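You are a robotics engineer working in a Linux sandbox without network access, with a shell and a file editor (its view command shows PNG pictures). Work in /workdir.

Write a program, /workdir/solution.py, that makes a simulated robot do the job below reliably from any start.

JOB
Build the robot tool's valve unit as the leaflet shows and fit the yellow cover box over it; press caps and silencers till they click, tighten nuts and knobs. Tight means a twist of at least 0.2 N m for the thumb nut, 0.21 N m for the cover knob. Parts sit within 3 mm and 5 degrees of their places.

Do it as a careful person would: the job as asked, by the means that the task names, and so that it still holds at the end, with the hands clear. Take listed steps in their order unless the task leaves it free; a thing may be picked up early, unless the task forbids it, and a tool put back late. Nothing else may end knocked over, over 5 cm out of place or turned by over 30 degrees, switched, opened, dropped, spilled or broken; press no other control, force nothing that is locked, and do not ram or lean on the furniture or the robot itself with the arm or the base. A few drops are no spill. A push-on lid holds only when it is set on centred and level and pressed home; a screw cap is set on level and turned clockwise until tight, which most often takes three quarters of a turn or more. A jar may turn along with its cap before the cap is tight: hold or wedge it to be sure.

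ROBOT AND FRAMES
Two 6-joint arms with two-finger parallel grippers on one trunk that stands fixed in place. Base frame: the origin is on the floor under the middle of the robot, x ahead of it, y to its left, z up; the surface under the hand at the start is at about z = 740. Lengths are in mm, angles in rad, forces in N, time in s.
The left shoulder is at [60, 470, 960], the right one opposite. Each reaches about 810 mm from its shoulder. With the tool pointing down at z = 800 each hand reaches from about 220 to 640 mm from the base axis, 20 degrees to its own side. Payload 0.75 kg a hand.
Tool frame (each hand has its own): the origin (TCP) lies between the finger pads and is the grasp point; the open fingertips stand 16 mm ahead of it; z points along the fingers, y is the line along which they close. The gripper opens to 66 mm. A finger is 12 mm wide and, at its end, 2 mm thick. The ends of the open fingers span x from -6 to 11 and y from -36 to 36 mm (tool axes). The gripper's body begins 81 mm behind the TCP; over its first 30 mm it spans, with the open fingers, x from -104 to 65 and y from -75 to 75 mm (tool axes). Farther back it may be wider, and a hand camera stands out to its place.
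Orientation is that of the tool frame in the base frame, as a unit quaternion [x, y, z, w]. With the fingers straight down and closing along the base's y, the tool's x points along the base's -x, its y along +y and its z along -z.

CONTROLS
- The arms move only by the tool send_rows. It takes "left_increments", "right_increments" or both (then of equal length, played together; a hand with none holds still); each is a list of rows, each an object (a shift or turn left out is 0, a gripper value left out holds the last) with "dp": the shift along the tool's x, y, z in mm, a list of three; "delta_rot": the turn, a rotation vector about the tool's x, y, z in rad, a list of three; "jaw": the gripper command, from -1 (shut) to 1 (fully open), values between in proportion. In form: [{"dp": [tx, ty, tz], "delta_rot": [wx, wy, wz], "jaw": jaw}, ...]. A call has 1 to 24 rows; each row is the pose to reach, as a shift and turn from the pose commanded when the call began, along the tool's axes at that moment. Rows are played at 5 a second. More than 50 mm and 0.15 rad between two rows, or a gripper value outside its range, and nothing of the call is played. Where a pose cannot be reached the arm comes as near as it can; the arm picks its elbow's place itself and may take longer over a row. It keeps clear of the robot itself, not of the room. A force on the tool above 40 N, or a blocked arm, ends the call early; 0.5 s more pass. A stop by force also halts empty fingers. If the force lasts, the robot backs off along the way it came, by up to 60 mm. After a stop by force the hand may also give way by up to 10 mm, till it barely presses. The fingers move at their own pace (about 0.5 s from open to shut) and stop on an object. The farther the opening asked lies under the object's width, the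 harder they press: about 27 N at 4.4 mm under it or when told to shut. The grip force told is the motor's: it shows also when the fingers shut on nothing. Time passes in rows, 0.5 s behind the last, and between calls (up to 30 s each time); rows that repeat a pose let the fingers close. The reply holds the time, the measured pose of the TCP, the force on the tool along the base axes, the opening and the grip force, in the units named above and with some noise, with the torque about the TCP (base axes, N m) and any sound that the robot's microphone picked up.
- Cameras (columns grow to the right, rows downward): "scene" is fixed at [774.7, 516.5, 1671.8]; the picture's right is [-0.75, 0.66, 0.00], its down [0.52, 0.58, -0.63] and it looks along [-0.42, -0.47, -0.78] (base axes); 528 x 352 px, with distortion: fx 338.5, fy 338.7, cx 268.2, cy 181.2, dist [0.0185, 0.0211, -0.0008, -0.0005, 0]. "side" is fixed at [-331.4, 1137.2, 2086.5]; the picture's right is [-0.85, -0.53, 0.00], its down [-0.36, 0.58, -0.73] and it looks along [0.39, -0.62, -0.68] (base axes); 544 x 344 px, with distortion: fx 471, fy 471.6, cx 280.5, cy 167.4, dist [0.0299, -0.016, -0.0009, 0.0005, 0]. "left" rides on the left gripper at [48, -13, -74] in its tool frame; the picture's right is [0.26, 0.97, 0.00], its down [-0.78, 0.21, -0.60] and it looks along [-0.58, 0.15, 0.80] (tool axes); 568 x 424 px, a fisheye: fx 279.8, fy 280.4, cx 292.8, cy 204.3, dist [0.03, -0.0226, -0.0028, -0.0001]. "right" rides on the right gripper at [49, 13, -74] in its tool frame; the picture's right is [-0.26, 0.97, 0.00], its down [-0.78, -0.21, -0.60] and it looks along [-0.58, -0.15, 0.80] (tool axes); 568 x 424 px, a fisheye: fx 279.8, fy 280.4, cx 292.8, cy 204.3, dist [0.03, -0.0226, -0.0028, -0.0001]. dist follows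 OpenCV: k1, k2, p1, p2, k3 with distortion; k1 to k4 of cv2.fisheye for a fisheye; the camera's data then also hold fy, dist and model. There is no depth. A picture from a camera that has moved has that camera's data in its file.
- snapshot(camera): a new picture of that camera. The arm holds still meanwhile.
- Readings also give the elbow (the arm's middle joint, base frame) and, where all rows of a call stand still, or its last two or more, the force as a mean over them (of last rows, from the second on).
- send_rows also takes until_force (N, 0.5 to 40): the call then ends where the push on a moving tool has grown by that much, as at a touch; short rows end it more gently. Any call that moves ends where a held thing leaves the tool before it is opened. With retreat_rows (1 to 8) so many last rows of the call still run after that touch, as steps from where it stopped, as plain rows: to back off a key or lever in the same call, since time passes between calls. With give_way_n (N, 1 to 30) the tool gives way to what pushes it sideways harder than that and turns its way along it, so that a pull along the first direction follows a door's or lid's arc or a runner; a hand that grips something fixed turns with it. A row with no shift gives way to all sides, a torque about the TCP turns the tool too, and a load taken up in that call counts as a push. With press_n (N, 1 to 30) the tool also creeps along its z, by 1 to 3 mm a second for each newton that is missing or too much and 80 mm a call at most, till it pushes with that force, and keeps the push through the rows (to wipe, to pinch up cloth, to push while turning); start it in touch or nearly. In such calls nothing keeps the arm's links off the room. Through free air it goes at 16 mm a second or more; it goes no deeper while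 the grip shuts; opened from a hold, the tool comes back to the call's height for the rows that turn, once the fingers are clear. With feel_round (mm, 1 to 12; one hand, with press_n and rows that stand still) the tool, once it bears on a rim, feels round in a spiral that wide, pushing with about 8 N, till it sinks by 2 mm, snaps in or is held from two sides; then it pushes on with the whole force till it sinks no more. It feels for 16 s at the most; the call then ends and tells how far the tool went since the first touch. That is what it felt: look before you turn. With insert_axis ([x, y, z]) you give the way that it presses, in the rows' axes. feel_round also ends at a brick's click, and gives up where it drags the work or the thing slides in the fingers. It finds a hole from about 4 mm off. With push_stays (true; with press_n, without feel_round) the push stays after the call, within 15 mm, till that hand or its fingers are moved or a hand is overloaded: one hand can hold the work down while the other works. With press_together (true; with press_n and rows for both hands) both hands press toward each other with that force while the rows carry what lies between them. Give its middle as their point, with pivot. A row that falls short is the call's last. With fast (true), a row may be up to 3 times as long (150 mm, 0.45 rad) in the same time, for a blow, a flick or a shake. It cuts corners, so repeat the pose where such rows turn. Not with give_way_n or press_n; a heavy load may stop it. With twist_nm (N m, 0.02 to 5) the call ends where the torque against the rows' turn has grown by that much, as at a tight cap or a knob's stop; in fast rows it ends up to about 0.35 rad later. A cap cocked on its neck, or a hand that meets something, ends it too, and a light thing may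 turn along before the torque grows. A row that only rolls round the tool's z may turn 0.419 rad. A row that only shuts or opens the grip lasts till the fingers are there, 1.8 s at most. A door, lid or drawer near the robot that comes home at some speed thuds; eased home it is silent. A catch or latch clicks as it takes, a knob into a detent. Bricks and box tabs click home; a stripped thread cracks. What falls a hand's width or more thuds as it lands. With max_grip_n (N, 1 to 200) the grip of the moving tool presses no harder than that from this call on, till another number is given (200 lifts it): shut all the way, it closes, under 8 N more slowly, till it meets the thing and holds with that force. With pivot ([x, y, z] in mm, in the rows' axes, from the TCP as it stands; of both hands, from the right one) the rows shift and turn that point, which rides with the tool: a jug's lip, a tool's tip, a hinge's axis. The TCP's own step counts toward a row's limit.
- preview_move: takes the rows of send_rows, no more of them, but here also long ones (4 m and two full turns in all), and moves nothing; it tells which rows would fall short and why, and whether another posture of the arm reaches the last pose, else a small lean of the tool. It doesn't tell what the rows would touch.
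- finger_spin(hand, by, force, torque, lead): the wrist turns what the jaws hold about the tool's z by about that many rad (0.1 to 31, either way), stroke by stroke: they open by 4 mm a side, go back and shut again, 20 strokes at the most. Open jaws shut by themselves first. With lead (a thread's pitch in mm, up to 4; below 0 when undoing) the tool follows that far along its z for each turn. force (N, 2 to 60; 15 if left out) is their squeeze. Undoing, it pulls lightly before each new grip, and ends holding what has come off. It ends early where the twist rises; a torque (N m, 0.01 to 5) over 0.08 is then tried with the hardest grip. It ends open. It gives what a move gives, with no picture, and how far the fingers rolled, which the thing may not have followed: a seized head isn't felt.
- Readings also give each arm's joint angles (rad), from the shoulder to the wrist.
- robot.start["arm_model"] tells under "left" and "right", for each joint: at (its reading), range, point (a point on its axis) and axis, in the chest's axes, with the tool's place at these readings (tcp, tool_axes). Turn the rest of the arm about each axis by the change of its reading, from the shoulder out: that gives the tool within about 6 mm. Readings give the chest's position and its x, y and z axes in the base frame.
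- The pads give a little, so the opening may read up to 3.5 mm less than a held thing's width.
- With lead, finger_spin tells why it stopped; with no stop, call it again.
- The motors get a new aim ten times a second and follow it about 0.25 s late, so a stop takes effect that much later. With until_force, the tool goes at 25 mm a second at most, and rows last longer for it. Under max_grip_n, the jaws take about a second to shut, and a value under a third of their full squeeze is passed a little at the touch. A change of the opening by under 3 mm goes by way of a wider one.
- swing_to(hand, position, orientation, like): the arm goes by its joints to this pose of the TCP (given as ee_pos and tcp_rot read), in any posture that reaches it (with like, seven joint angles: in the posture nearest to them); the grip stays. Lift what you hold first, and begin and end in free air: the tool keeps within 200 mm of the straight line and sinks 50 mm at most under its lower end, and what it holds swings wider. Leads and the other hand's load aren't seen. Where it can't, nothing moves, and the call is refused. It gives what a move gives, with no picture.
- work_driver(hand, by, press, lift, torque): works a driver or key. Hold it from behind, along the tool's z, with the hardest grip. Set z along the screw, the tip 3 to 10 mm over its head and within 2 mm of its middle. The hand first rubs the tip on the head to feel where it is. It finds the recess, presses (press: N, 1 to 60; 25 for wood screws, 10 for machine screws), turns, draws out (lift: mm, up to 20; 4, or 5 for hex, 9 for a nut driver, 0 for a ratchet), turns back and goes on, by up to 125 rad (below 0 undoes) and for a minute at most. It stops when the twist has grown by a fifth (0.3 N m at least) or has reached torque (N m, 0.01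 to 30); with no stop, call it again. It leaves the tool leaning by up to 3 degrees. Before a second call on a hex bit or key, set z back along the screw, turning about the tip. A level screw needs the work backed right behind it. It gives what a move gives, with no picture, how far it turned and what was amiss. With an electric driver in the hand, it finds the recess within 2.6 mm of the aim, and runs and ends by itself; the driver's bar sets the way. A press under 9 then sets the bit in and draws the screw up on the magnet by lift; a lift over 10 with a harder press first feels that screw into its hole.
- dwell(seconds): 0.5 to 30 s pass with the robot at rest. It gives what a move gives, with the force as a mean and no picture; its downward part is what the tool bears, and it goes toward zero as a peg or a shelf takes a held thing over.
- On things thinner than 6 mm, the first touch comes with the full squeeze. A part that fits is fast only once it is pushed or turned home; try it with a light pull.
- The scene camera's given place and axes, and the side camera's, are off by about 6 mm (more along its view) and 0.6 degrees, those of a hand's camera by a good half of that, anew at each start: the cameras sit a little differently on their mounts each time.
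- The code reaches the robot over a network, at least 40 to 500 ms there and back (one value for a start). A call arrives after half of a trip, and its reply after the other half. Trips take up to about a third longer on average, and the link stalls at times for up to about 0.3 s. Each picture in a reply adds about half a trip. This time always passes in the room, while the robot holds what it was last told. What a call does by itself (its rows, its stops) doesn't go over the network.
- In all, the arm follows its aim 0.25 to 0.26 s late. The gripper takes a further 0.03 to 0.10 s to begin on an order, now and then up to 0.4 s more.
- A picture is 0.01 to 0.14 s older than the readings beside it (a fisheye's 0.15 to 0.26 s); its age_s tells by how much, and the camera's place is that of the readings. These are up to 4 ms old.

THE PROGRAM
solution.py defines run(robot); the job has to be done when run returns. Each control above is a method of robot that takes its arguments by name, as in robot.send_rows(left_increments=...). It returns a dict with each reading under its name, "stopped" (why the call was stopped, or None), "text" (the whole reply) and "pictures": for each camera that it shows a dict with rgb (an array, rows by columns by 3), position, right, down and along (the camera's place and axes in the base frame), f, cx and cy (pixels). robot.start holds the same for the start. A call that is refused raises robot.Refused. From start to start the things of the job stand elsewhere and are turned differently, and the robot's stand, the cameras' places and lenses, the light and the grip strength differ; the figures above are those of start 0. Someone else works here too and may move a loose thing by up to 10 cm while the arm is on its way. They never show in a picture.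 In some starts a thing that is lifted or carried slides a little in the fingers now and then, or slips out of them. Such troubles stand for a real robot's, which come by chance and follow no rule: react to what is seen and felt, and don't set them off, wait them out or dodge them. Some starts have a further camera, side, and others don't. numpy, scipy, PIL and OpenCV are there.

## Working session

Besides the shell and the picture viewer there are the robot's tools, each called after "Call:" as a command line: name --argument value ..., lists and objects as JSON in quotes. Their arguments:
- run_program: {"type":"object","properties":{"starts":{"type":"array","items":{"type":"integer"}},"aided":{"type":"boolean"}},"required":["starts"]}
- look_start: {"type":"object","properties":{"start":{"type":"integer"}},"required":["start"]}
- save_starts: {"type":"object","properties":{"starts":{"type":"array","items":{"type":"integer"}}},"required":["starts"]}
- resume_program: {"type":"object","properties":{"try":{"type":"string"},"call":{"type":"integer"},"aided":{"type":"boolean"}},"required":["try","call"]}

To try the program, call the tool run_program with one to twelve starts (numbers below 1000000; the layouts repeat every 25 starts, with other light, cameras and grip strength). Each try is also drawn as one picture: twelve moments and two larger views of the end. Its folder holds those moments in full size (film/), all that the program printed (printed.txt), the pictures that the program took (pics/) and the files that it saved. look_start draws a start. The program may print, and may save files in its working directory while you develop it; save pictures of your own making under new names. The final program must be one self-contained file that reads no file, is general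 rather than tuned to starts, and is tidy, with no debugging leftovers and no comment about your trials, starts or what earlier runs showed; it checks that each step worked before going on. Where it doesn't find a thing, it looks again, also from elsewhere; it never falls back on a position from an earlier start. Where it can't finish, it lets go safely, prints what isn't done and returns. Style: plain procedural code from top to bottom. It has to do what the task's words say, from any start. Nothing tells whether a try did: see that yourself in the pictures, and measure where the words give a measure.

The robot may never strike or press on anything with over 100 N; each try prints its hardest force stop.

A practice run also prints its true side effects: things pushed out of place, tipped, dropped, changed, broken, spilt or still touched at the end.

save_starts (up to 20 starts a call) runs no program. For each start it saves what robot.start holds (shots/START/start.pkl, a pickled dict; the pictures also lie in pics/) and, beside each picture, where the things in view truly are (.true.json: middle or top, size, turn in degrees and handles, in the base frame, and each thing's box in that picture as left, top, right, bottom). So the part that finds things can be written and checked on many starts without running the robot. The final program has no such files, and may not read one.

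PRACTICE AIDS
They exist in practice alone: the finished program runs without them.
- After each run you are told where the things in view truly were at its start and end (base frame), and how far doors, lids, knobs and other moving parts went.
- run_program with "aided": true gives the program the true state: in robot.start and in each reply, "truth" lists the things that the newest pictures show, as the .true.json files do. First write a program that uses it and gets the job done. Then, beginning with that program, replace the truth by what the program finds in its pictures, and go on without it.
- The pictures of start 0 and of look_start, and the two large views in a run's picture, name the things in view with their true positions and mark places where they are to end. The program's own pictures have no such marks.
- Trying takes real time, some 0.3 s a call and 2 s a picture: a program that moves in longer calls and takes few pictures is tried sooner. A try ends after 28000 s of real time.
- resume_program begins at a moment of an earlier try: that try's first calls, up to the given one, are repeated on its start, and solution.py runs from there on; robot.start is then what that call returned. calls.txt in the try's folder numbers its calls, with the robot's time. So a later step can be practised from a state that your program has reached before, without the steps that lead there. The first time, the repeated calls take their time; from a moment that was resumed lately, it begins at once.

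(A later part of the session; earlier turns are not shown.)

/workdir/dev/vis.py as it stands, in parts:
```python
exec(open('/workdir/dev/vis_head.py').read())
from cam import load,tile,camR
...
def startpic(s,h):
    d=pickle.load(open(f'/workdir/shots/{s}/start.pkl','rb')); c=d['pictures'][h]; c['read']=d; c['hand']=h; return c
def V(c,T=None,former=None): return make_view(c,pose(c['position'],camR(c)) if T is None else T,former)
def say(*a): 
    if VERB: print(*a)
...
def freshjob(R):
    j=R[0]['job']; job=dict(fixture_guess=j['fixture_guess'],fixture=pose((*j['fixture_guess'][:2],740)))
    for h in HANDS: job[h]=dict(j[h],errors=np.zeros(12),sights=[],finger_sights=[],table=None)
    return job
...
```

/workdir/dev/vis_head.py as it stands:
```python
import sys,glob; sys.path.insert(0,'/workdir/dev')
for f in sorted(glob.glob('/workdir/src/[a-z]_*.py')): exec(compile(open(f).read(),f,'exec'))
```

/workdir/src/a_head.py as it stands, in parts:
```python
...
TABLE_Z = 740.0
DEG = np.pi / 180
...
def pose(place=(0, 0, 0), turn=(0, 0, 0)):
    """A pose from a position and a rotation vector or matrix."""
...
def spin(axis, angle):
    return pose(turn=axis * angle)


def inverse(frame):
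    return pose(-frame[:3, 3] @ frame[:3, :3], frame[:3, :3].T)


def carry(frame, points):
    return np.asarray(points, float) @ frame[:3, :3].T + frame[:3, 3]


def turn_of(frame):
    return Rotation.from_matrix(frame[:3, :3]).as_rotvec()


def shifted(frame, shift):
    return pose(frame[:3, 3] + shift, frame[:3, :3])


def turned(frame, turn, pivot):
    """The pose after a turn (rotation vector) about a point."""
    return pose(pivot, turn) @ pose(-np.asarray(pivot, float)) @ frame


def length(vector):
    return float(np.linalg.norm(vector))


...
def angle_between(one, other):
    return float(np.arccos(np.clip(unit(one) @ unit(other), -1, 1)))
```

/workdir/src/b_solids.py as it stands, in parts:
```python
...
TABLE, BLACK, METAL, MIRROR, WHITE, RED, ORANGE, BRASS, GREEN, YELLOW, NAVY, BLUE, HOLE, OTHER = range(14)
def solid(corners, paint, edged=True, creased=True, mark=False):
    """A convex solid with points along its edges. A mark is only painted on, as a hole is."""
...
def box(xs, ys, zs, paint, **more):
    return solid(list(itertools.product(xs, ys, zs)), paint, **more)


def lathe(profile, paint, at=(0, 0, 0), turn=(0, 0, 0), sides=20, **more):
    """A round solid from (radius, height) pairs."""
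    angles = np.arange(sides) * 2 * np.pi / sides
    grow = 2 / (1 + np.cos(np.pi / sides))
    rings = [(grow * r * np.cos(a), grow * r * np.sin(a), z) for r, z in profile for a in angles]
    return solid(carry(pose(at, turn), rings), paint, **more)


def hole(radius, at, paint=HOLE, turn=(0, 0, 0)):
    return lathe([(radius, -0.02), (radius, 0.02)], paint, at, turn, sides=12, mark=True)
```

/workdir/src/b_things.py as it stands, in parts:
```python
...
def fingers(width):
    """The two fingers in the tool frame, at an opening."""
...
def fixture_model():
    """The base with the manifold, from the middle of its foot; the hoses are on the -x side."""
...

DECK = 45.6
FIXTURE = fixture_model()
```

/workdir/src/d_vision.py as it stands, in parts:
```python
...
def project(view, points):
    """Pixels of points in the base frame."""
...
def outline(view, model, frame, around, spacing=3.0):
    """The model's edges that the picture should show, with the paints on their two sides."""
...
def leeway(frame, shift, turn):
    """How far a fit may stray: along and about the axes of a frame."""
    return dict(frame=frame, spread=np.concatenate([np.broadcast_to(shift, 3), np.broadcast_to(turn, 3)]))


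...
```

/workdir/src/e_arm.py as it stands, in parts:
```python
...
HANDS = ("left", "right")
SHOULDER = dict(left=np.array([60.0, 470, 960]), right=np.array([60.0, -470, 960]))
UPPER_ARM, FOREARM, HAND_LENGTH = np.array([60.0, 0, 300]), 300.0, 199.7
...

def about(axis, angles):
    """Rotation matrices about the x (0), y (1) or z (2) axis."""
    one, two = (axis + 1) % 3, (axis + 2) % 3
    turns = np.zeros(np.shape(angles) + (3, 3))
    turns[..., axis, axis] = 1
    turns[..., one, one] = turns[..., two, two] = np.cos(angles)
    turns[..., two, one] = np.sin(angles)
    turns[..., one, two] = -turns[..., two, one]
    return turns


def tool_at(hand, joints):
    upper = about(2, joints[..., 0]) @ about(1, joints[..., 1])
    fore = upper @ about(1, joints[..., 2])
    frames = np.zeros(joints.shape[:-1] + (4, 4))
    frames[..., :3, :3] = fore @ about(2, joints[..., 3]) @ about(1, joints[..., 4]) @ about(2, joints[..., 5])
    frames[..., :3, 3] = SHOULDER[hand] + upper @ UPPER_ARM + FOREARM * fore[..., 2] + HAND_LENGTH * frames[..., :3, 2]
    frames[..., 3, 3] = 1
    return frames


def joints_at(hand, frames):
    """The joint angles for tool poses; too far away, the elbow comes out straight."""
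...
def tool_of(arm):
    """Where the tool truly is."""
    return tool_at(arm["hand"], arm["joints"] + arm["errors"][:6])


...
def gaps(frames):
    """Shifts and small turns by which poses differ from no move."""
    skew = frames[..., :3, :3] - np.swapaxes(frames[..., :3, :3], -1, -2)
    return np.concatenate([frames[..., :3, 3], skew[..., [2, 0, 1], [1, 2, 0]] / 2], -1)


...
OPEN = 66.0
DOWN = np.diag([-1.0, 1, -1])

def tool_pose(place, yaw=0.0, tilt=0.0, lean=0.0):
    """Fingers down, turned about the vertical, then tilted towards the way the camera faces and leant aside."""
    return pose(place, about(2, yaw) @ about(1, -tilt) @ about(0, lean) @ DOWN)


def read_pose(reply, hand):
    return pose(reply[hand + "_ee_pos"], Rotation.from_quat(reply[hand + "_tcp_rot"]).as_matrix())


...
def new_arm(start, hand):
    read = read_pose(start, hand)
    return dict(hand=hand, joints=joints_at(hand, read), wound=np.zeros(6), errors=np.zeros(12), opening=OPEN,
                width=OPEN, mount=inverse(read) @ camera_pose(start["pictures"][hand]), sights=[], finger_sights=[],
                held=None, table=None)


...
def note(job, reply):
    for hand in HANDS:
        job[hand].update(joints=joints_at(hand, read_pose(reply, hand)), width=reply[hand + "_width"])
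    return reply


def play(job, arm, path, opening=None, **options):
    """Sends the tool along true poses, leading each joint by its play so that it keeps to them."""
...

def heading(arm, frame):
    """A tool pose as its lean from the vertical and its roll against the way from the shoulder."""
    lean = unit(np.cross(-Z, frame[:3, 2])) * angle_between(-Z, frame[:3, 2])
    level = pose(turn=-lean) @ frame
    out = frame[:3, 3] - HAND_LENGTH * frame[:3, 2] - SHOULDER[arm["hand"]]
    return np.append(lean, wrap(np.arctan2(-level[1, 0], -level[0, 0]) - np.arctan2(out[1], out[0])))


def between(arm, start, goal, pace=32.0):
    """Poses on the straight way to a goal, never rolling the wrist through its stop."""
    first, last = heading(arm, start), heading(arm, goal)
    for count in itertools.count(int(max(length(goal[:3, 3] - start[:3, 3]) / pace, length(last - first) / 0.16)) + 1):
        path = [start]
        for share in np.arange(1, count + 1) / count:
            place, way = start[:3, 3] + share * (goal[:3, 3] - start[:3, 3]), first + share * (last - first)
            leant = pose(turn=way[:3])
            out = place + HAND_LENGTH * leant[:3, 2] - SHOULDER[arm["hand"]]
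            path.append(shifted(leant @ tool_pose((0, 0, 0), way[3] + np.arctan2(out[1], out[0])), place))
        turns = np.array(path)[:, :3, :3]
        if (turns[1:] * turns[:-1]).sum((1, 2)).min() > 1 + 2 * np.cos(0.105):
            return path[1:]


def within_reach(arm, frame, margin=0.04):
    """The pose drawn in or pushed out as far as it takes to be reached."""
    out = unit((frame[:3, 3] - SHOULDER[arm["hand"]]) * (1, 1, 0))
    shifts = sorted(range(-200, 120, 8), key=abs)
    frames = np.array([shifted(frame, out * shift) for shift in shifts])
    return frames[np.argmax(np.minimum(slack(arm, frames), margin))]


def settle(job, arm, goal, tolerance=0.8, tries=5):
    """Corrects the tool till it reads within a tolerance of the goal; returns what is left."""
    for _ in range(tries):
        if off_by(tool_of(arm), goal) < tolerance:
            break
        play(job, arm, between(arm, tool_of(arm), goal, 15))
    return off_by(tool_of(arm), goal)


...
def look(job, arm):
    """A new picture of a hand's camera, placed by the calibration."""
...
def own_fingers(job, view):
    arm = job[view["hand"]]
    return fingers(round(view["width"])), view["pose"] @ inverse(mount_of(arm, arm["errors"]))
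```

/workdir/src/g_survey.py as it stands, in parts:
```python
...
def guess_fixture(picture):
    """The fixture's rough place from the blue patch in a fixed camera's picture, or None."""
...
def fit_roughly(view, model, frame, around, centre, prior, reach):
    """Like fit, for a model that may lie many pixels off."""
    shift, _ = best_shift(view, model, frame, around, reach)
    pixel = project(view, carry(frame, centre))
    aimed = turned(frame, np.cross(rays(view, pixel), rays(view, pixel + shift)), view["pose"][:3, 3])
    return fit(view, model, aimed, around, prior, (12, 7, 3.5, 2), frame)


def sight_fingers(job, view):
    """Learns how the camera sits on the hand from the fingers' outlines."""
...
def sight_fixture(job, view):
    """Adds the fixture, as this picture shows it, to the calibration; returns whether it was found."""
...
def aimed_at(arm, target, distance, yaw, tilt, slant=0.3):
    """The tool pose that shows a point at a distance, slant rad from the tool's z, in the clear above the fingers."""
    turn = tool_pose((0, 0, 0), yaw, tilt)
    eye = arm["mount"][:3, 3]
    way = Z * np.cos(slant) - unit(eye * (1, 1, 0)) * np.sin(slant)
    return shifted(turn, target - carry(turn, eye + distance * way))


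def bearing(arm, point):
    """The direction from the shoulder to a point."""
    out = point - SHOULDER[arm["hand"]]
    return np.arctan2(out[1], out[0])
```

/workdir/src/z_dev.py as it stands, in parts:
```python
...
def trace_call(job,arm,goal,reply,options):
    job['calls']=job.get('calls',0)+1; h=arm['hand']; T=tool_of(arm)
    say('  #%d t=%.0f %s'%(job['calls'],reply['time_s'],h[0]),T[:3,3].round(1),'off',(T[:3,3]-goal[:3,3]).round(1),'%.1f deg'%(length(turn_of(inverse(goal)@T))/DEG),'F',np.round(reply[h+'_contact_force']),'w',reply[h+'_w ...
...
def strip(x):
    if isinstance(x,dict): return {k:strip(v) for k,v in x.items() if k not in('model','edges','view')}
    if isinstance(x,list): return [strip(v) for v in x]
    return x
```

View /workdir/tmp/a.png

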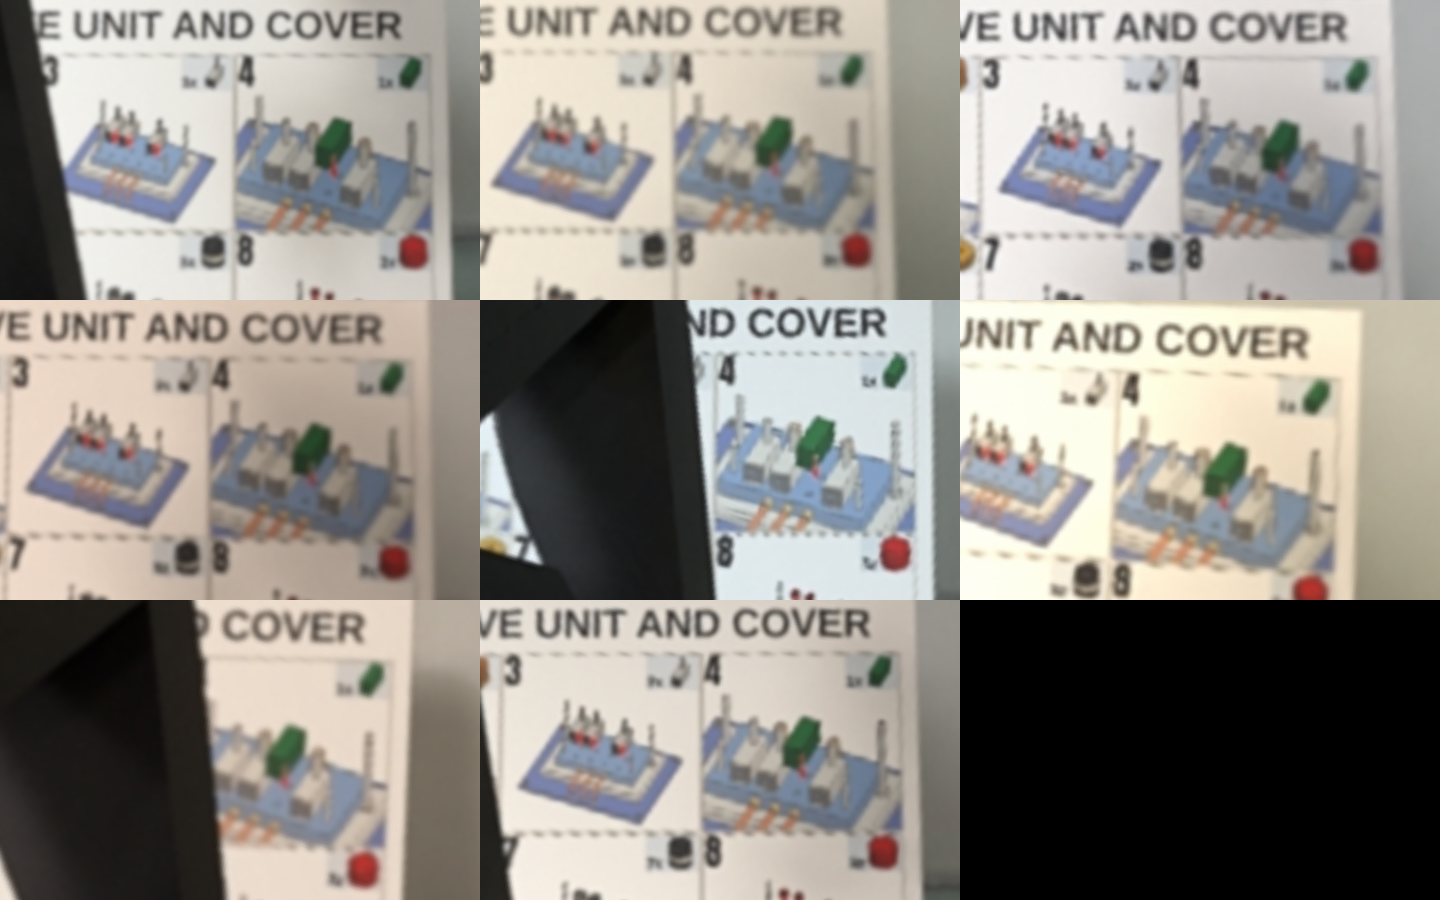

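```bash
cd /workdir && cat >> src/b_solids.py <<'E'


def skin(model, spacing):
    """Points spread over the faces of a model, with their normals, paints and areas."""
    rows = []
    for piece in model:
        hull = ConvexHull(piece["corners"])
        a, b, c = np.moveaxis(piece["corners"][hull.simplices], 1, 0)
        areas = np.cumsum(np.linalg.norm(np.cross(b - a, c - a), axis=1) / 2)
        count = max(6, int(areas[-1] / spacing ** 2))
        steps = (np.arange(count) + 0.5) / count * areas[-1]
        face = np.searchsorted(areas, steps)
        out = np.sqrt((areas[face] - steps) / np.diff(areas, prepend=0)[face])[:, None]
        across = (np.arange(count) * 0.618034 % 1)[:, None]
        points = a[face] + out * ((1 - across) * b[face] + across * c[face] - a[face])
        normals = hull.equations[face, :3]
        probes = points + 0.3 * normals
        bare = np.ones(count, bool)
        for other in model:
            slack = 0.5 * other["mark"] * (other is not piece)
            bare &= (probes @ other["planes"][:, :3].T + other["planes"][:, 3]).max(1) > slack * 0.8
        rows.append(np.c_[points, normals, np.full((count, 2), (piece["paint"], areas[-1] / count))][bare])
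    rows = np.concatenate(rows)
    return dict(points=rows[:, :3], normals=rows[:, 3:6], paints=rows[:, 6].astype(int), areas=rows[:, 7])
E
python - <<'E'
s=open('/workdir/src/b_things.py').read()
s=s[:s.index('DECK = 45.6')]
s+='''def valve_model(paint):
    body = [box((-27, 27), (-11, 11), (8.3, 35.7), paint)]
    return body + [lathe([(2, 0), (3, 1.5), (3, 8.3)], BRASS, (x, 0, 0), sides=10) for x in (-16, 16)]


def knob_model():
    flanks = ((-17, 14), (-6, 15.2), (6, 15.2), (17, 14))
    rim = [(r * np.cos((lobe + a) * DEG), r * np.sin((lobe + a) * DEG), z)
           for lobe in range(0, 360, 72) for a, r in flanks for z in (5, 18)]
    return [solid(rim, BLACK), lathe([(7, 0), (7, 5)], BLACK, edged=False), hole(3.6, (0, 0, 18))]


def cover_model():
    model = [box((-74, 74), (-114.3, 114.3), (0, 109.6), YELLOW),
             box((-74.05, -73.95), (-40, 40), (0, 40), OTHER, mark=True),
             box((-60.6, -43), (-41, 41), (109.58, 109.62), BLACK, mark=True),
             lathe([(5.3, -42), (5.3, 42)], BLACK, (0, 0, 144), X * np.pi / 2, sides=10)]
    for side in (1, -1):
        model += [hole(4.9, (28, side * 95, 109.6)), lathe([(5.3, 109.6), (5.3, 136)], BLACK, (0, side * 50, 0), sides=10)]
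    return model


DECK = 45.6
FIXTURE = fixture_model()
RACK = ([box((-40.4, 40.4), (-131, 131), (0, 11.8), WHITE)] + [hole(4, (0, y, 11.8)) for y in (-70, -110)]
        + [hole(3.4, (x, y, 11.8)) for x in (-16, 16) for y in (-29.8, 14.3, 58.4, 102.5)])
BAR_REST = [box((-19, 19), (y - 6, y + 6), (-12, 0.5), METAL) for y in (-51, 51)] + [box((-9, 9), (-45, 45), (-12, -9), WHITE)]
LEAFLET = [solid([(x, y, z) for y in (-210, 210) for x, z in ((0, 0), (138, 283), (240, 0))], WHITE)]
ROBOT_BASE = ([box((-200, 180), (-690, 690), (770, 830), BLACK)]
              + [lathe([(95, 830), (60, 1000)], BLACK, (60, y, 0), sides=8) for y in (-470, 470)])

PAD = np.array([3.0, 0, 11])
TILTS = (0, 8, 16, 24, 30, 35, 40, 45, 50, 55, 60, 65)


def grips(points, width, yaws=(0,), cost=0.0, most=65):
    """Ways to hold a part: the pads' middle on one of the points, the best first, at all tilts about the closing line."""
    tilts = sorted({sign * tilt for tilt in TILTS for sign in (1, -1) if tilt <= most})
    return [dict(tool=tool_pose(point, yaw * DEG, tilt * DEG) @ pose(-PAD), width=width, tilt=abs(tilt),
                 cost=cost + 0.5 * rank + (tilt / 30) ** 2)
            for rank, point in enumerate(points) for yaw in yaws for tilt in tilts]


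def kind(name, model, alike, holds, seats, entry, fixing="set", rests=(np.eye(4),)):
    """A kind of part: alike is how often it looks the same in a full turn, entry how far above its seat it first touches."""
    corners = np.concatenate([piece["corners"] for piece in model])
    return dict(name=name, model=model, turns=np.array([spin(Z, k * 2 * np.pi / alike) for k in range(alike)]),
                round=alike > 2, grips=holds, seats=[pose(seat) for seat in seats], entry=entry, fixing=fixing,
                rests=rests, corners=corners, middle=(corners.min(0) + corners.max(0)) / 2,
                skin=skin(model, np.ptp(corners, axis=0).max() ** 0.7 / 3.6))


VALVE_TOP = DECK + 28
STEMS = [(13.6, y) for y in (48, 16, -48)]
SILENCER = kind(
    "silencer",
    [lathe([(2.3, 0), (3.6, 2), (3.6, 10.3)], BRASS, sides=12), lathe([(9, 10.3), (9, 14.6)], BRASS),
     lathe([(7.6, 14.6), (6.9, 36), (5.9, 37)], ORANGE)],
    24, grips([(0, 0, 24), (0, 0, 29)], 15), [(50.1, y, DECK - 10.3) for y in (32, -32)], 10.3, "click",
    (np.eye(4), pose((-18, 0, 10.3), Y * 95 * DEG)))
VALVE = kind(
    "valve",
    valve_model(METAL) + [box((-27.1, -21.3), (-11.1, 11.1), (12.6, 32), BLACK), hole(3.9, (-27.3, 0, 22), BLUE, Y * np.pi / 2),
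                          lathe([(4.2, 35.7), (4.2, 66), (3, 68)], METAL, (14.2, 0, 0), sides=12)],
    1, grips([(0, 0, 30), (-12, 0, 30), (12, 0, 30)], 22, (0, 180)) + grips([(0, 0, 27), (0, 0, 31)], 54, (90, 270), 0.2),
    [(-0.6, y, DECK - 8) for y in (48, 16, -48)], 8,
    rests=(np.eye(4), pose((0, 26, 11), X * np.pi / 2), pose((0, -26, 11), -X * np.pi / 2)))
BLOCK = kind(
    "blanking block", valve_model(GREEN),
    2, grips([(0, 0, 30), (-12, 0, 30), (12, 0, 30)], 22) + grips([(0, 0, 27), (0, 0, 31)], 54, (90,), 0.2),
    [(-0.6, -16, DECK - 8)], 8, rests=(np.eye(4), pose((0, 20, 11), X * np.pi / 2)))
BAR = kind(
    "clamp bar", [box((-8.8, 8.8), (-86, 86), (0, 8), BLACK)] + [hole(3.5, (0, y, 8)) for y in (-76, 76)],
    2, grips([(0, y, 7) for y in (0, -16, 16)], 18, (90,), most=45), [(-16.5, 0, VALVE_TOP)], 89.8 - VALVE_TOP,
    rests=(pose((0, 0, 12)), np.eye(4)))
NUT = kind(
    "thumb nut",
    [lathe([(12.7, 4.5), (12.7, 14.2), (11.9, 15)], BRASS, sides=24), lathe([(6, 0), (6, 4.5)], BRASS, edged=False),
     hole(3, (0, 0, 15))],
    24, grips([(0, 0, 9), (0, 0, 11)], 26), [(-16.5, y, VALVE_TOP + 8) for y in (75.8, -75.8)], 89.8 - VALVE_TOP - 8, "screw")
COIL = kind(
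    "coil",
    [lathe([(12.7, 0), (12.7, 24)], BLACK, sides=24), lathe([(12.8, 7.4), (12.8, 16)], MIRROR, sides=24), hole(4.6, (0, 0, 24))],
    24, grips([(0, 0, 15), (0, 0, 19)], 26), [(x, y, VALVE_TOP) for x, y in STEMS], 32,
    rests=(np.eye(4), pose((-12, 0, 13), Y * np.pi / 2)))
CAP = kind(
    "cap", [lathe([(8.7, 0), (8.7, 10.5), (6.4, 12)], RED)],
    24, grips([(0, 0, 7.5), (0, 0, 9.5)], 18), [(x, y, VALVE_TOP + 24) for x, y in STEMS], 8, "click")
COVER = kind(
    "cover", cover_model(),
    1, grips([(0, y, 140) for y in (0, -12, 12)], 11, (90, 270), most=40), [(14.5, 0, 9.4)], 116)
KNOB = kind(
    "knob", knob_model(),
    20, grips([(0, 0, 10.5), (0, 0, 13)], 30), [(42.3, y, 119.4) for y in (94.8, -94.8)], 5.8, "screw")
STEPS = (SILENCER, VALVE, BLOCK, BAR, NUT, COIL, CAP, COVER, KNOB)
'''
open('/workdir/src/b_things.py','w').write(s)

s=open('/workdir/src/e_arm.py').read()
a=s.index('def about('); b=s.index('def tool_at(')
about=s[a:b]; s=s[:a]+s[b:]
a=s.index('DOWN = np.diag'); b=s.index('def read_pose(')
s=s[:a]+'\n\n'+s[b:]
a=s.index('def heading('); b=s.index('def within_reach(')
s=s[:a]+'''def between(arm, start, goal, pace=32.0):
    """Poses on the way to a goal, with all joints turning evenly."""
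    ends = joints_at(arm["hand"], np.array([start, goal]))
    fine = tool_at(arm["hand"], np.linspace(*ends, 21))
    steps = gaps(np.linalg.inv(fine[:-1]) @ fine[1:]).reshape(-1, 2, 3)
    count = int(20 * (np.linalg.norm(steps, axis=2) / (pace, 0.105)).max()) + 1
    return list(tool_at(arm["hand"], np.linspace(*ends, count + 1)[1:]))


def straight(start, goal, pace):
    """Poses on the straight line to a goal nearby."""
    shift, turn = goal[:3, 3] - start[:3, 3], turn_of(goal @ inverse(start))
    count = int(max(length(shift) / pace, length(turn) / 0.08)) + 1
    return [shifted(turned(start, share * turn, start[:3, 3]), share * shift) for share in np.arange(1, count + 1) / count]


'''+s[b:]
s=s.replace('play(job, arm, between(arm, tool_of(arm), goal, 15))','play(job, arm, straight(tool_of(arm), goal, 15))')
open('/workdir/src/e_arm.py','w').write(s)
h=open('/workdir/src/a_head.py').read().rstrip('\n')+'\n\n\n'+about+'''def tool_pose(place, yaw=0.0, tilt=0.0):
    """Fingers down, turned about the vertical, then tilted towards the way the camera faces."""
    return pose(place, about(2, yaw) @ about(1, -tilt) @ np.diag([-1.0, 1, -1]))

'''
open('/workdir/src/a_head.py','w').write(h)
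E
cat > src/f_plan.py <<'E'

# ------------------------------------------------------------------ keeping clear of things

MAP_LOW, MAP_SHAPE = np.array([40.0, -790]), (900, 1580)
MARGINS = (0, 1, 2, 4, 7, 12, 18)
PARKED = dict(left=tool_pose((290, 500, 1010)), right=tool_pose((290, -500, 1010)))


def scene_of(job, *without):
    """Everything that stands on the table, as (model, pose)."""
    scene = [(FIXTURE, job["fixture"]), (ROBOT_BASE, np.eye(4))] + job["others"]
    return scene + [(part["kind"]["model"], part["pose"]) for part in job["parts"] if not any(part is one for one in without)]


def height_map(scene):
    """For every square mm of the table, how high a point must be to keep each of the margins."""
    top = np.zeros(MAP_SHAPE, np.int16)
    for model, frame in scene:
        for piece in model:
            corners = carry(frame, piece["corners"])[:, :2] - MAP_LOW
            low, high = np.clip([corners.min(0), corners.max(0) + 1], 0, MAP_SHAPE).astype(int)
            cells = np.moveaxis(np.mgrid[low[0]:high[0], low[1]:high[1]], 0, -1) + MAP_LOW
            normals = piece["planes"][:, :3] @ frame[:3, :3].T
            rise = np.where(abs(normals[:, 2]) < 1e-6, 1e-6, normals[:, 2])
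            heights = (normals @ frame[:3, 3] - piece["planes"][:, 3] - cells @ normals[:, :2].T) / rise - TABLE_Z
            roof, floor = heights[..., rise > 0].min(-1), heights[..., rise < 0].max(-1)
            patch = top[low[0]:high[0], low[1]:high[1]]
            patch[:] = np.maximum(patch, np.where(roof >= floor, 4 * roof, 0))
    levels = np.zeros(MAP_SHAPE + (len(MARGINS),), np.int16)
    for margin in range(MARGINS[-1] + 1):
        if margin in MARGINS:
            levels[..., MARGINS.index(margin)] = top + (2 if margin < 10 else 4) * margin
        top = cv2.dilate(top, cv2.getStructuringElement(cv2.MORPH_RECT if margin % 2 else cv2.MORPH_CROSS, (3, 3)))
    return levels


def room(heights, points):
    """The widest of the margins that all of a set of points keep; -1 where one touches."""
    cells = np.clip(points[..., :2] - MAP_LOW + 0.5, 0, np.array(MAP_SHAPE) - 1).astype(np.int32)
    clear = (heights[cells[..., 0], cells[..., 1]] <= 4 * (points[..., 2:] - TABLE_Z)).all(-2)
    return np.array((-1,) + MARGINS)[clear.sum(-1)]


@functools.lru_cache(maxsize=16)
def hand_points(opening):
    """Points all over the hand in the tool frame; its body is taken a little larger than it is."""
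    tips = fingers(opening)[::3]
    body = [box((-34, 32), (-79, 79), (-104, -77), BLACK), box((-38, 38), (-40, 40), (-235, -104), BLACK),
            box((-108, -38), (-38, 38), (-150, -101), BLACK), box((32, 67), (-28, 28), (-102, -72), BLACK),
            box((-31, 34), (-opening / 2 - 29, opening / 2 + 29), (-77, -42), BLACK)]
    return np.concatenate([piece["points"] for piece in tips] + [skin(tips, 4.5)["points"], skin(body, 8)["points"]]
                          + [piece["points"][::3] for piece in body])


def hand_room(arm, heights, frames, opening, load=np.zeros((0, 3))):
    """The margin that hand, forearm and load keep at each of these tool poses."""
    own = np.concatenate([hand_points(round(opening)), load])
    around = np.array([(0, 0, -40), (25, 25, -30), (25, -25, -30), (-25, 25, -30), (-25, -25, -30)])
    found = [np.zeros(0)]
    for first in range(0, len(frames), 40):
        some = frames[first:first + 40]
        joints = joints_at(arm["hand"], some)
        along = (about(2, joints[:, 0]) @ about(1, joints[:, 1] + joints[:, 2]))[:, None, :, 2]
        forearm = (some[:, :3, 3] - HAND_LENGTH * some[:, :3, 2])[:, None] - along * np.arange(0, 240, 15)[:, None]
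        points = [own @ some[:, :3, :3].transpose(0, 2, 1) + some[:, None, :3, 3]] + [forearm + step for step in around]
        found.append(room(heights, np.concatenate(points, 1)))
    return np.concatenate(found)


def route(arm, heights, goal, opening, load):
    """A way to a pose: up, across as low as is safe, and down. None where there is none."""
    start, best = tool_of(arm), (0, None)
    for level in (0, 820, 850, 880, 910, 940, 970, 1000, 1030, 1060):
        high = [within_reach(arm, shifted(end, Z * (level - end[2, 3]))) if level > end[2, 3] + 8 else end for end in (start, goal)]
        across = between(arm, *high)
        up = straight(start, high[0], 25) + [high[0]] if high[0] is not start else []
        down = [high[1]] + straight(high[1], goal, 25) if high[1] is not goal else []
        path = np.array(up + across + down)
        slanted = [step for step in up + down if min(length(step[:2, 3] - end[:2, 3]) for end in (start, goal)) > 6]
        margin = hand_room(arm, heights, np.array(between(arm, *high, 14) + slanted), opening, load).min()
        if slack(arm, path).min() > min(0.005, slack(arm, start)) and margin > best[0]:
            best = (margin, list(path))
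        if best[0] == MARGINS[-1]:
            break
    return best[1]


def travel(job, arm, goal, opening=None):
    """Takes the tool to a pose over the top of everything, the other arm out of the way; returns whether it got there."""
    other = job[HANDS[arm["hand"] == "left"]]
    if not other["parked"] and goal is not PARKED[arm["hand"]] and not other["watching"]:
        travel(job, other, PARKED[other["hand"]])
    held = arm["held"]
    load = carry(held["in_hand"], np.concatenate([held["kind"]["skin"]["points"], held["kind"]["corners"]])) if held else np.zeros((0, 3))
    path = route(arm, height_map(scene_of(job, held)), goal, arm["width"] if held else OPEN, load)
    if path is None:
        say("no route", goal[:3, 3])  # DEV
        return False
    play(job, arm, path, opening)
    arm["parked"] = goal is PARKED[arm["hand"]]
    return length(tool_of(arm)[:3, 3] - goal[:3, 3]) < 25


# ------------------------------------------------------------------ choosing grips

ROOM_COST = {-1: np.inf, 0: 6.0, 1: 2.5, 2: 1.2, 4: 0.5, 7: 0.2, 12: 0.0, 18: 0.0}
TAKING, LEAVING = (16, 9), (10, 5)


def rise_for(kind, frame, tool):
    """How far above a grip the tool stops to look."""
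    return max(carry(frame, kind["corners"])[:, 2].max() + 18 - carry(tool, (3, 0, 16))[2], 35)


def grip_costs(arm, heights, kind, frame, spares, lift, which=None):
    """For each grip on a part at this pose: the least cost, and the tool pose and opening that have it."""
    chosen = [kind["grips"][k] for k in (range(len(kind["grips"])) if which is None else which)]
    tools = frame @ kind["turns"] @ np.array([grip["tool"] for grip in chosen])[:, None]
    free = np.minimum(slack(arm, tools), slack(arm, tools + np.outer((0, 0, lift, 0), (0, 0, 0, 1))))
    lean = np.arccos(np.clip(-tools[..., 2, 2], -1, 1))
    costs = np.where((free > 0.03) & (abs(tools[..., 2, 1]) < 0.5) & (lean < 68 * DEG), (lean / (40 * DEG)) ** 2, np.inf)
    costs += 3 * abs(tools[..., 2, 1]) + 8 * np.maximum(0.15 - free, 0) + 0.15 * abs(joints_at(arm["hand"], tools)[..., 5])
    widths = np.array([grip["width"] for grip in chosen])[:, None] + np.zeros(costs.shape)
    extra, openings = np.full(costs.shape, np.inf), np.zeros(costs.shape)
    for rank, spare in enumerate(spares):
        for width in np.unique(widths):
            some = np.isfinite(costs) & (widths == width) & (extra > 0.6 * rank)
            opening = min(width + spare, OPEN)
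            tight = np.array([ROOM_COST[int(m)] for m in hand_room(arm, heights, tools[some], opening)]) + 0.6 * rank
            openings[some] = np.where(tight < extra[some], opening, openings[some])
            extra[some] = np.minimum(tight, extra[some])
    each, best = np.arange(len(chosen)), np.argmin(costs + extra, 1)
    return dict(cost=(costs + extra)[each, best], tool=tools[each, best], opening=openings[each, best])


def free_spots(job, heights, part, count=14):
    """Poses at which a part could stand on open table, where the arms reach well."""
    taken = cv2.distanceTransform((heights[..., 0] == 0).astype(np.uint8), cv2.DIST_L2, 3)
    spots = np.mgrid[240:620:10, -430:500:10].reshape(2, -1).T
    space = taken[tuple((spots - MAP_LOW).astype(int).T)] - np.ptp(part["kind"]["corners"][:, :2], axis=0).max() / 2
    far = np.max([np.linalg.norm(spots - SHOULDER[hand][:2], axis=1) for hand in HANDS], 0)
    merit = np.where(space > 12, np.minimum(space, 45) - 0.12 * np.maximum(far, 560), -np.inf)
    chosen = []
    while len(chosen) < count and np.isfinite(merit.max()):
        chosen.append(spots[np.argmax(merit)])
        merit[np.linalg.norm(spots - chosen[-1], axis=1) < 45] = -np.inf
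    yaws = [0] if part["kind"]["round"] else np.arange(0, 360 / len(part["kind"]["turns"]), 30)
    return [pose((x, y, TABLE_Z), Z * yaw * DEG) for x, y in chosen for yaw in yaws]


def plan_move(job, part, seat):
    """The best next move for a part: straight to its seat, or to a spot from which a new grip gets it there."""
    kind, heights = part["kind"], height_map(scene_of(job, part))
    own = np.array([grip["cost"] for grip in kind["grips"]])
    steep = np.array([grip["tilt"] for grip in kind["grips"]]) / 30
    lift = kind["entry"] + 12
    take = {hand: grip_costs(job[hand], heights, kind, part["pose"], TAKING, 55) for hand in HANDS}
    give = {hand: grip_costs(job[hand], heights, kind, job["fixture"] @ seat, LEAVING, lift) for hand in HANDS}
    for hand in HANDS:
        give[hand]["cost"] += own + (kind["fixing"] == "screw") * 12 * np.sqrt(steep)
        take[hand]["cost"] += 0.3 * job[hand]["parked"]

    def move(cost, hand, grip, target, at_target, final):
        return dict(cost=cost, arm=job[hand], part=part, width=kind["grips"][grip]["width"], final=final, target=target,
                    take=inverse(part["pose"]) @ take[hand]["tool"][grip], opening=take[hand]["opening"][grip],
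                    give=at_target[0], release=at_target[1])

    moves = []
    for hand in HANDS:
        total = take[hand]["cost"] + give[hand]["cost"]
        grip = np.argmin(total)
        moves.append(move(total[grip], hand, grip, job["fixture"] @ seat, (give[hand]["tool"][grip], give[hand]["opening"][grip]), True))
    firsts = {hand: cheapest(take[hand]["cost"] + own) for hand in HANDS}
    seconds = {hand: cheapest(give[hand]["cost"]) for hand in HANDS}
    least = min((take[hand]["cost"] + own).min() for hand in HANDS) + min(give[hand]["cost"].min() for hand in HANDS)
    for spot in free_spots(job, heights, part):
        if min(each["cost"] for each in moves) <= least + REGRIP_COST + 1:
            break
        onward = min([30.0] + [(grip_costs(job[hand], heights, kind, spot, TAKING, 55, seconds[hand])["cost"]
                                + give[hand]["cost"][seconds[hand]]).min() for hand in HANDS if len(seconds[hand])])
        for hand in HANDS:
            if len(firsts[hand]):
                put = grip_costs(job[hand], heights, kind, spot, LEAVING, 45, firsts[hand])
                total = put["cost"] + (take[hand]["cost"] + own)[firsts[hand]] + onward + REGRIP_COST
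                best = np.argmin(total)
                moves.append(move(total[best], hand, firsts[hand][best], spot, (put["tool"][best], put["opening"][best]), False))
    return min(moves, key=lambda each: each["cost"])


def cheapest(costs, count=8):
    order = np.argsort(costs)[:count]
    return order[np.isfinite(costs[order])]


REGRIP_COST = 5.0
E
sed -i 's/held=None, table=None)/held=None, table=None, parked=False, watching=False)/' src/e_arm.py
cat >> dev/vis.py <<'E'
NAMES={'air valve':VALVE,'exhaust silencer':SILENCER,'blanking block':BLOCK,'clamp bar':BAR,'thumb nut':NUT,'solenoid coil':COIL,'coil cap':CAP,'yellow cover':COVER,'cover knob':KNOB}
def truth_parts(th):
    out=[]
    for t in th:
        k=NAMES[t['name']]; F=pose((*t['centre'][:2],740),Z*(t['yaw']+90)*DEG)
        out.append(dict(kind=k,pose=F@(k['rests'][0] if t['tilt']<30 else k['rests'][-1]),placed=False,truth=t))
    return out
E
cat > dev/t28.py <<'E'
exec(open('/workdir/dev/vis.py').read())
FX=pickle.load(open('tmp/layouts.pkl','rb'))
print([(k['name'],len(k['skin']['points'])) for k in STEPS],len(hand_points(30)))
for s in map(int,sys.argv[1:]):
    st=pickle.load(open(f'shots/{s}/start.pkl','rb')); F,th=FX[s]
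    job=dict(fixture=pose((*F,740)),parts=truth_parts(th),**{h:new_arm(st,h) for h in HANDS})
    job['others']=[(RACK,job['fixture']@pose((93.5,300,0))),(LEAFLET,job['fixture']@pose((265,-20,0)))]+[(BAR_REST,p['pose']) for p in job['parts'] if p['kind'] is BAR]
    print('layout',s,F); out=[]; t0=time.time()
    for k in STEPS:
        for seat in k['seats']:
            c=[p for p in job['parts'] if p['kind'] is k and not p['placed']]
            if not c: job['parts'].append(dict(kind=k,pose=job['fixture']@seat,placed=True)); continue
            p=c[0]; txt=k['name'][:4]+('L' if p['pose'][2,2]<.9 else '')+':'
            for n in range(3):
                m=plan_move(job,p,seat); T=p['pose']@m['take']
                txt+=' %s%.0f>%.0f%s(%.1f)'%(m['arm']['hand'][0],angle_between(T[:3,2],-Z)/DEG,angle_between(m['give'][:3,2],-Z)/DEG,'' if m['final'] else '@%d,%d'%tuple(m['target'][:2,3]),m['cost'])
                p['pose']=m['target']
                if m['final'] or not np.isfinite(m['cost']): break
            p.update(pose=job['fixture']@seat,placed=True); out.append(txt)
    print('  ',' | '.join(out),'%.0fs'%(time.time()-t0))
E
python dev/t28.py 0 2 4 9
```

```text
[('silencer', 154), ('valve', 289), ('blanking block', 330), ('clamp bar', 92), ('thumb nut', 274), ('coil', 498), ('cap', 252), ('cover', 998), ('knob', 295)] 3351
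layout 0 [ 383 -100]
   sile: l24>24(2.2) | valv: r24>24(3.2) | valv: l16>16(1.8) | valv: l8>8@320,80(6.8) r8>8(1.5) | blan: l24>24(3.4) | clam: l16>16(3.4) | thum: l0>0(0.4) | thum: r0>0(0.4) | coil: r8>8(1.5) | coil: l16>16(2.4) | coil: l35>35(4.3) | cap: l8>8(2.1) | cap: r8>8(1.2) | cap: r8>8(1.2) | cove: r0>0(0.1) | knob: r8>8(6.8) 39s
layout 2 [383  50]
   sile: r24>24(1.8) | valv: l0>0(1.2) | valv: l0>0(0.9) | valv: l24>24(4.2) | blan: l8>8(0.9) | clam: l0>0(1.7) | thum: l8>8@240,0(6.9) l0>0(0.5) | thum: r16>16@240,-130(7.1) r0>0(0.5) | coil: l16>16(1.3) | coil: l0>0(0.7) | coil: l16>16(1.4) | cap: l0>0(1.0) | cap: l0>0(0.9) | cap: l0>0(1.2) | cove: r24>24(2.2) | knob: l0>0(0.6) 41s
layout 4 [383   0]
   sile: l8>8(0.4) | valv: l0>0(1.1) | valv: l65>65(inf) | valvL: l90>65(inf) | blan: l8>8(0.9) | clam: l0>0(1.7) | thum: l0>0(0.5) | thum: r30>30@240,-60(9.2) r0>0(0.5) | coil: l0>0(0.7) | coil: l0>0(0.7) | coil: l16>16(1.5) | cap: l0>0(7.0) | cap: l65>65(inf) | cap: l65>65(inf) | cove: r16>16(1.0) | knob: r0>0@240,-60(6.1) l0>0(0.6) 44s
layout 9 [ 433 -150]
   sile: l8>8@240,-60(5.5) r0>0(0.3) | valv: l0>0@240,-60(6.9) r0>0(1.5) | valv: l0>0@240,-60(6.4) r8>8(1.0) | valvL: l35>55@290,-40(13.6) r0>0(1.0) | blan: l0>0@370,60(6.4) r8>8(1.3) | clam: r8>8(1.7) | thum: r0>0(0.4) | thum: r0>0(0.4) | coil: l30>30(3.1) | coil: l0>0@240,-60(6.2) r0>0(0.8) | coil: l35>35@270,-150(9.3) r0>0(0.5) | cap: l30>30(4.0) | cap: l40>40(5.3) | cap: r30>30(4.2) | cove: r0>0(0.4) | knob: l65>65(inf) 41s
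```

```bash
cd /workdir && cat > src/h_handle.py <<'E'

# ------------------------------------------------------------------ taking a part and setting it down

def held_view(job, view, part):
    """Measures anew how the part sits in the hand; returns the share of its edges that were found."""
    arm, kind = job[view["hand"]], part["kind"]
    model, tool = own_fingers(job, view)
    expected = tool @ part["in_hand"]
    prior = leeway(tool @ pose(PAD), (3, 1.0, 2), np.array([1.5, 5, 1.5]) * DEG)
    found = fit_roughly(view, kind["model"], expected, [(model, tool)] + scene_of(job, part), kind["middle"], prior, 15)
    say("held", kind["name"], "%.2f" % found["share"], found["count"], gaps(inverse(prior["frame"]) @ found["pose"] @ inverse(expected) @ prior["frame"]) / [1, 1, 1, DEG, DEG, DEG], np.sqrt(np.diag(found["doubt"])) / [1, 1, 1, DEG, DEG, DEG])  # DEV
    trace_fit(view, kind["model"], found["pose"], [(model, tool)])  # DEV
    if found["share"] > 0.4:
        part["in_hand"] = inverse(tool) @ found["pose"]
    return found["share"]


def fixture_seen(job, view, part):
    """The fixture's pose as this very picture shows it."""
    model, tool = own_fingers(job, view)
    around = [(model, tool)] + scene_of(job, part)[1:] + ([(part["kind"]["model"], tool @ part["in_hand"])] if part else [])
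    prior = leeway(pose(view["pose"][:3, 3]), 3.0, 0.5 * DEG)
    found = fit_roughly(view, FIXTURE, job["fixture"], around, (0, 0, DECK), prior, 12)
    say("fixture", "%.2f" % found["share"], found["count"], gaps(inverse(prior["frame"]) @ found["pose"] @ inverse(job["fixture"]) @ prior["frame"]) / [1, 1, 1, DEG, DEG, DEG], np.sqrt(np.diag(found["doubt"])) / [1, 1, 1, DEG, DEG, DEG])  # DEV
    trace_fit(view, FIXTURE, found["pose"], around)  # DEV
    return found["pose"] if found["share"] > 0.45 and found["count"] > 60 else job["fixture"]


def lower(job, arm, goal, pace=8.0, **options):
    """Straight down, after first getting right above the goal."""
    above = shifted(goal, Z * (tool_of(arm)[2, 3] - goal[2, 3]))
    return play(job, arm, straight(above, goal, pace), **options)


def rise(job, arm, height):
    now = tool_of(arm)
    return play(job, arm, straight(now, shifted(now, Z * height), 12))


def set_fingers(job, arm, opening, rows=1):
    """Opens or shuts the fingers with the arm at rest."""
    arm["opening"] = opening
    reply = note(job, job["robot"].send_rows(**{arm["hand"] + "_increments": [dict(jaw=2 * opening / OPEN - 1)] * rows}))
    trace_call(job, arm, tool_of(arm), reply, dict(fingers=opening))  # DEV
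    return reply


def press(job, arm, force, rows=6, **options):
    """Pushes straight down with a force."""
    down = -tool_of(arm)[2, :3]
    reply = note(job, job["robot"].send_rows(**{arm["hand"] + "_increments": [dict(dp=[0, 0, 0])] * rows},
                                             press_n=force, insert_axis=down.tolist(), **options))
    trace_call(job, arm, tool_of(arm), reply, dict(options, press=force))  # DEV
    return reply


def pick(job, move):
    arm, part = move["arm"], move["part"]
    kind = part["kind"]
    tool = part["pose"] @ move["take"]
    if not travel(job, arm, shifted(tool, Z * rise_for(kind, part["pose"], tool)), OPEN):
        return False
    view = look(job, arm)
    around = [own_fingers(job, view)] + scene_of(job, part)
    prior = leeway(pose(carry(part["pose"], kind["middle"])), (8, 8, 0.8), np.array([0.5, 0.5, 0.1 if kind["round"] else 4]) * DEG)
    found = fit_roughly(view, kind["model"], part["pose"], around, kind["middle"], prior, 30)
    say("part", kind["name"], "%.2f" % found["share"], found["count"], found["pose"][:3, 3] - part["pose"][:3, 3])  # DEV
    trace_fit(view, kind["model"], found["pose"], around)  # DEV
    part["pose"] = found["pose"]
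    tool = part["pose"] @ move["take"]
    above = shifted(tool, Z * (rise_for(kind, part["pose"], tool) - 12))
    play(job, arm, straight(tool_of(arm), above, 12), move["opening"])
    settle(job, arm, above, 1.5, 3)
    lower(job, arm, tool)
    settle(job, arm, tool, 1.2, 3)
    set_fingers(job, arm, 0)
    part["in_hand"] = inverse(tool_of(arm)) @ part["pose"]
    part["in_hand"] = shifted(part["in_hand"], -Y * carry(part["in_hand"] @ move["take"], PAD)[1])
    arm["held"] = part
    rise(job, arm, 40)
    held_view(job, look(job, arm), part)
    return True


def put(job, move):
    arm, part = move["arm"], move["part"]
    kind = part["kind"]
    seat = move["give"] @ inverse(move["take"])
    entry = kind["entry"] if move["final"] else 0
    travel(job, arm, shifted(seat @ inverse(part["in_hand"]), Z * (entry + 20)))
    for height in (entry + 6, entry + 3):
        above = shifted(seat @ inverse(part["in_hand"]), Z * height)
        play(job, arm, straight(tool_of(arm), above, 8))
        settle(job, arm, above, 0.6, 3)
        if height > entry + 4:
            view = look(job, arm)
            held_view(job, view, part)
            if move["final"]:
                seat = fixture_seen(job, view, part) @ inverse(job["fixture"]) @ seat
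    goal = seat @ inverse(part["in_hand"])
    lower(job, arm, shifted(goal, -Z), 3.5)
    if move["final"]:
        press(job, arm, 15 if kind["fixing"] == "click" else 6)
        say("   left", (tool_of(arm)[:3, 3] - goal[:3, 3]).round(1))  # DEV
        if tool_of(arm)[2, 3] - goal[2, 3] > 2.5 and kind["fixing"] != "screw":
            look(job, arm)
            press(job, arm, 15 if kind["fixing"] == "click" else 8, feel_round=4)
            say("   left", (tool_of(arm)[:3, 3] - goal[:3, 3]).round(1))  # DEV
        view = look(job, arm)
        held_view(job, view, part)
        say("   seen", gaps(inverse(fixture_seen(job, view, part) @ inverse(job["fixture"]) @ move["give"] @ inverse(move["take"])) @ own_fingers(job, view)[1] @ part["in_hand"]) / [1, 1, 1, DEG, DEG, DEG])  # DEV
        if kind["fixing"] == "screw":
            for _ in range(2):
                reply = note(job, job["robot"].finger_spin(hand=arm["hand"], by=31, force=15, torque=0.3, lead=1.5))
                trace_call(job, arm, goal, reply, "spin")  # DEV
    set_fingers(job, arm, move["release"])
    part.update(pose=move["give"] @ inverse(move["take"]), placed=move["final"])
    arm["held"] = None
    rise(job, arm, rise_for(kind, part["pose"], goal))
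    look(job, arm)
E
cat >> src/z_dev.py <<'E'
def trace_fit(view,model,frame,around):
    if 'n' not in view: return
    if 'im' not in view: view['im']=np.clip(view['rgb'],0,255).astype(np.uint8)
    e=outline(view,model,frame,around,3.0)
    for u in np.round(project(view,carry(frame,e['points']))).astype(int): view['im'][u[1],u[0]]=(255,0,255)
    cv2.imwrite('v/%03d.png'%view['n'],view['im'][:,:,::-1])
NAMES={'air valve':VALVE,'exhaust silencer':SILENCER,'blanking block':BLOCK,'clamp bar':BAR,'thumb nut':NUT,'solenoid coil':COIL,'coil cap':CAP,'yellow cover':COVER,'cover knob':KNOB}
def truth_parts(th):
    out=[]
    for t in th:
        k=NAMES[t['name']]; F=pose((*t['centre'][:2],740),Z*(t['yaw']+90)*DEG)
        out.append(dict(kind=k,pose=F@(k['rests'][0] if t['tilt']<30 else k['rests'][-1]),placed=False,truth=t))
    return out
E
python - <<'E'
s=open('/workdir/dev/vis.py').read(); open('/workdir/dev/vis.py','w').write(s[:s.index("NAMES={")])
s=open('/workdir/src/z_dev.py').read()
s=s.replace("if isinstance(x,dict): return {k:strip(v) for k,v in x.items() if k not in('model','edges','view')}","if isinstance(x,dict): return {k:(v['name'] if k=='kind' else [f for m,f in v] if k=='others' else strip(v)) for k,v in x.items() if k not in('model','edges','view','sights')}")
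open('/workdir/src/z_dev.py','w').write(s)
E
cat >> src/g_survey.py <<'E'


def calibration_tour(job, arm):
    """Looks at the fixture from several sides, since only that shows the offsets of the joints."""
    side = 1 if arm["hand"] == "left" else -1
    for yaw, tilt, distance in ((0, -8, 370), (20, 0, 320), (90, -5, 290), (100, 20, 300), (20, 30, 320), (-60, 15, 290)):
        middle = carry(job["fixture"], (0, 0, 40))
        goal = aimed_at(arm, middle, distance, bearing(arm, middle) + side * yaw * DEG, tilt * DEG, 0.27)
        if travel(job, arm, within_reach(arm, goal)):
            view = look(job, arm)
            if len(arm["finger_sights"]) < 2:
                sight_fingers(job, view)
            sight_fixture(job, view)
E
cat > solution.py <<'E'
exec(open('/workdir/dev/vis_head.py').read())
def run(robot):
    s=int(os.getcwd().split('start')[-1])
    job=dict(robot=robot,**{h:new_arm(robot.start,h) for h in HANDS})
    g=guess_fixture(robot.start['pictures']['scene']); job['fixture_guess']=np.array([g[0],g[1],0]); job['fixture']=pose((g[0],g[1],TABLE_Z))
    job['parts']=truth_parts(robot.start['truth']); job['others']=[]
    for h in HANDS: calibration_tour(job,job[h])
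    job['others']=[(RACK,job['fixture']@pose((93.5,300,0))),(LEAFLET,job['fixture']@pose((245,-20,0)))]+[(BAR_REST,p['pose']) for p in job['parts'] if p['kind'] is BAR]
    for k in STEPS[:4]:
        for seat in k['seats']:
            c=[p for p in job['parts'] if p['kind'] is k and not p['placed']]
            if not c: continue
            for n in range(3):
                m=plan_move(job,c[0],seat); say('== plan',k['name'],m['arm']['hand'],m['cost'],m['final'],m['width'],'tilt',angle_between(m['give'][:3,2],-Z)/DEG)
                if not np.isfinite(m['cost']): break
                if pick(job,m): put(job,m)
                if m['final']: break
    for h in HANDS: travel(job,job[h],PARKED[h])
E
```

```text
(no output)
```

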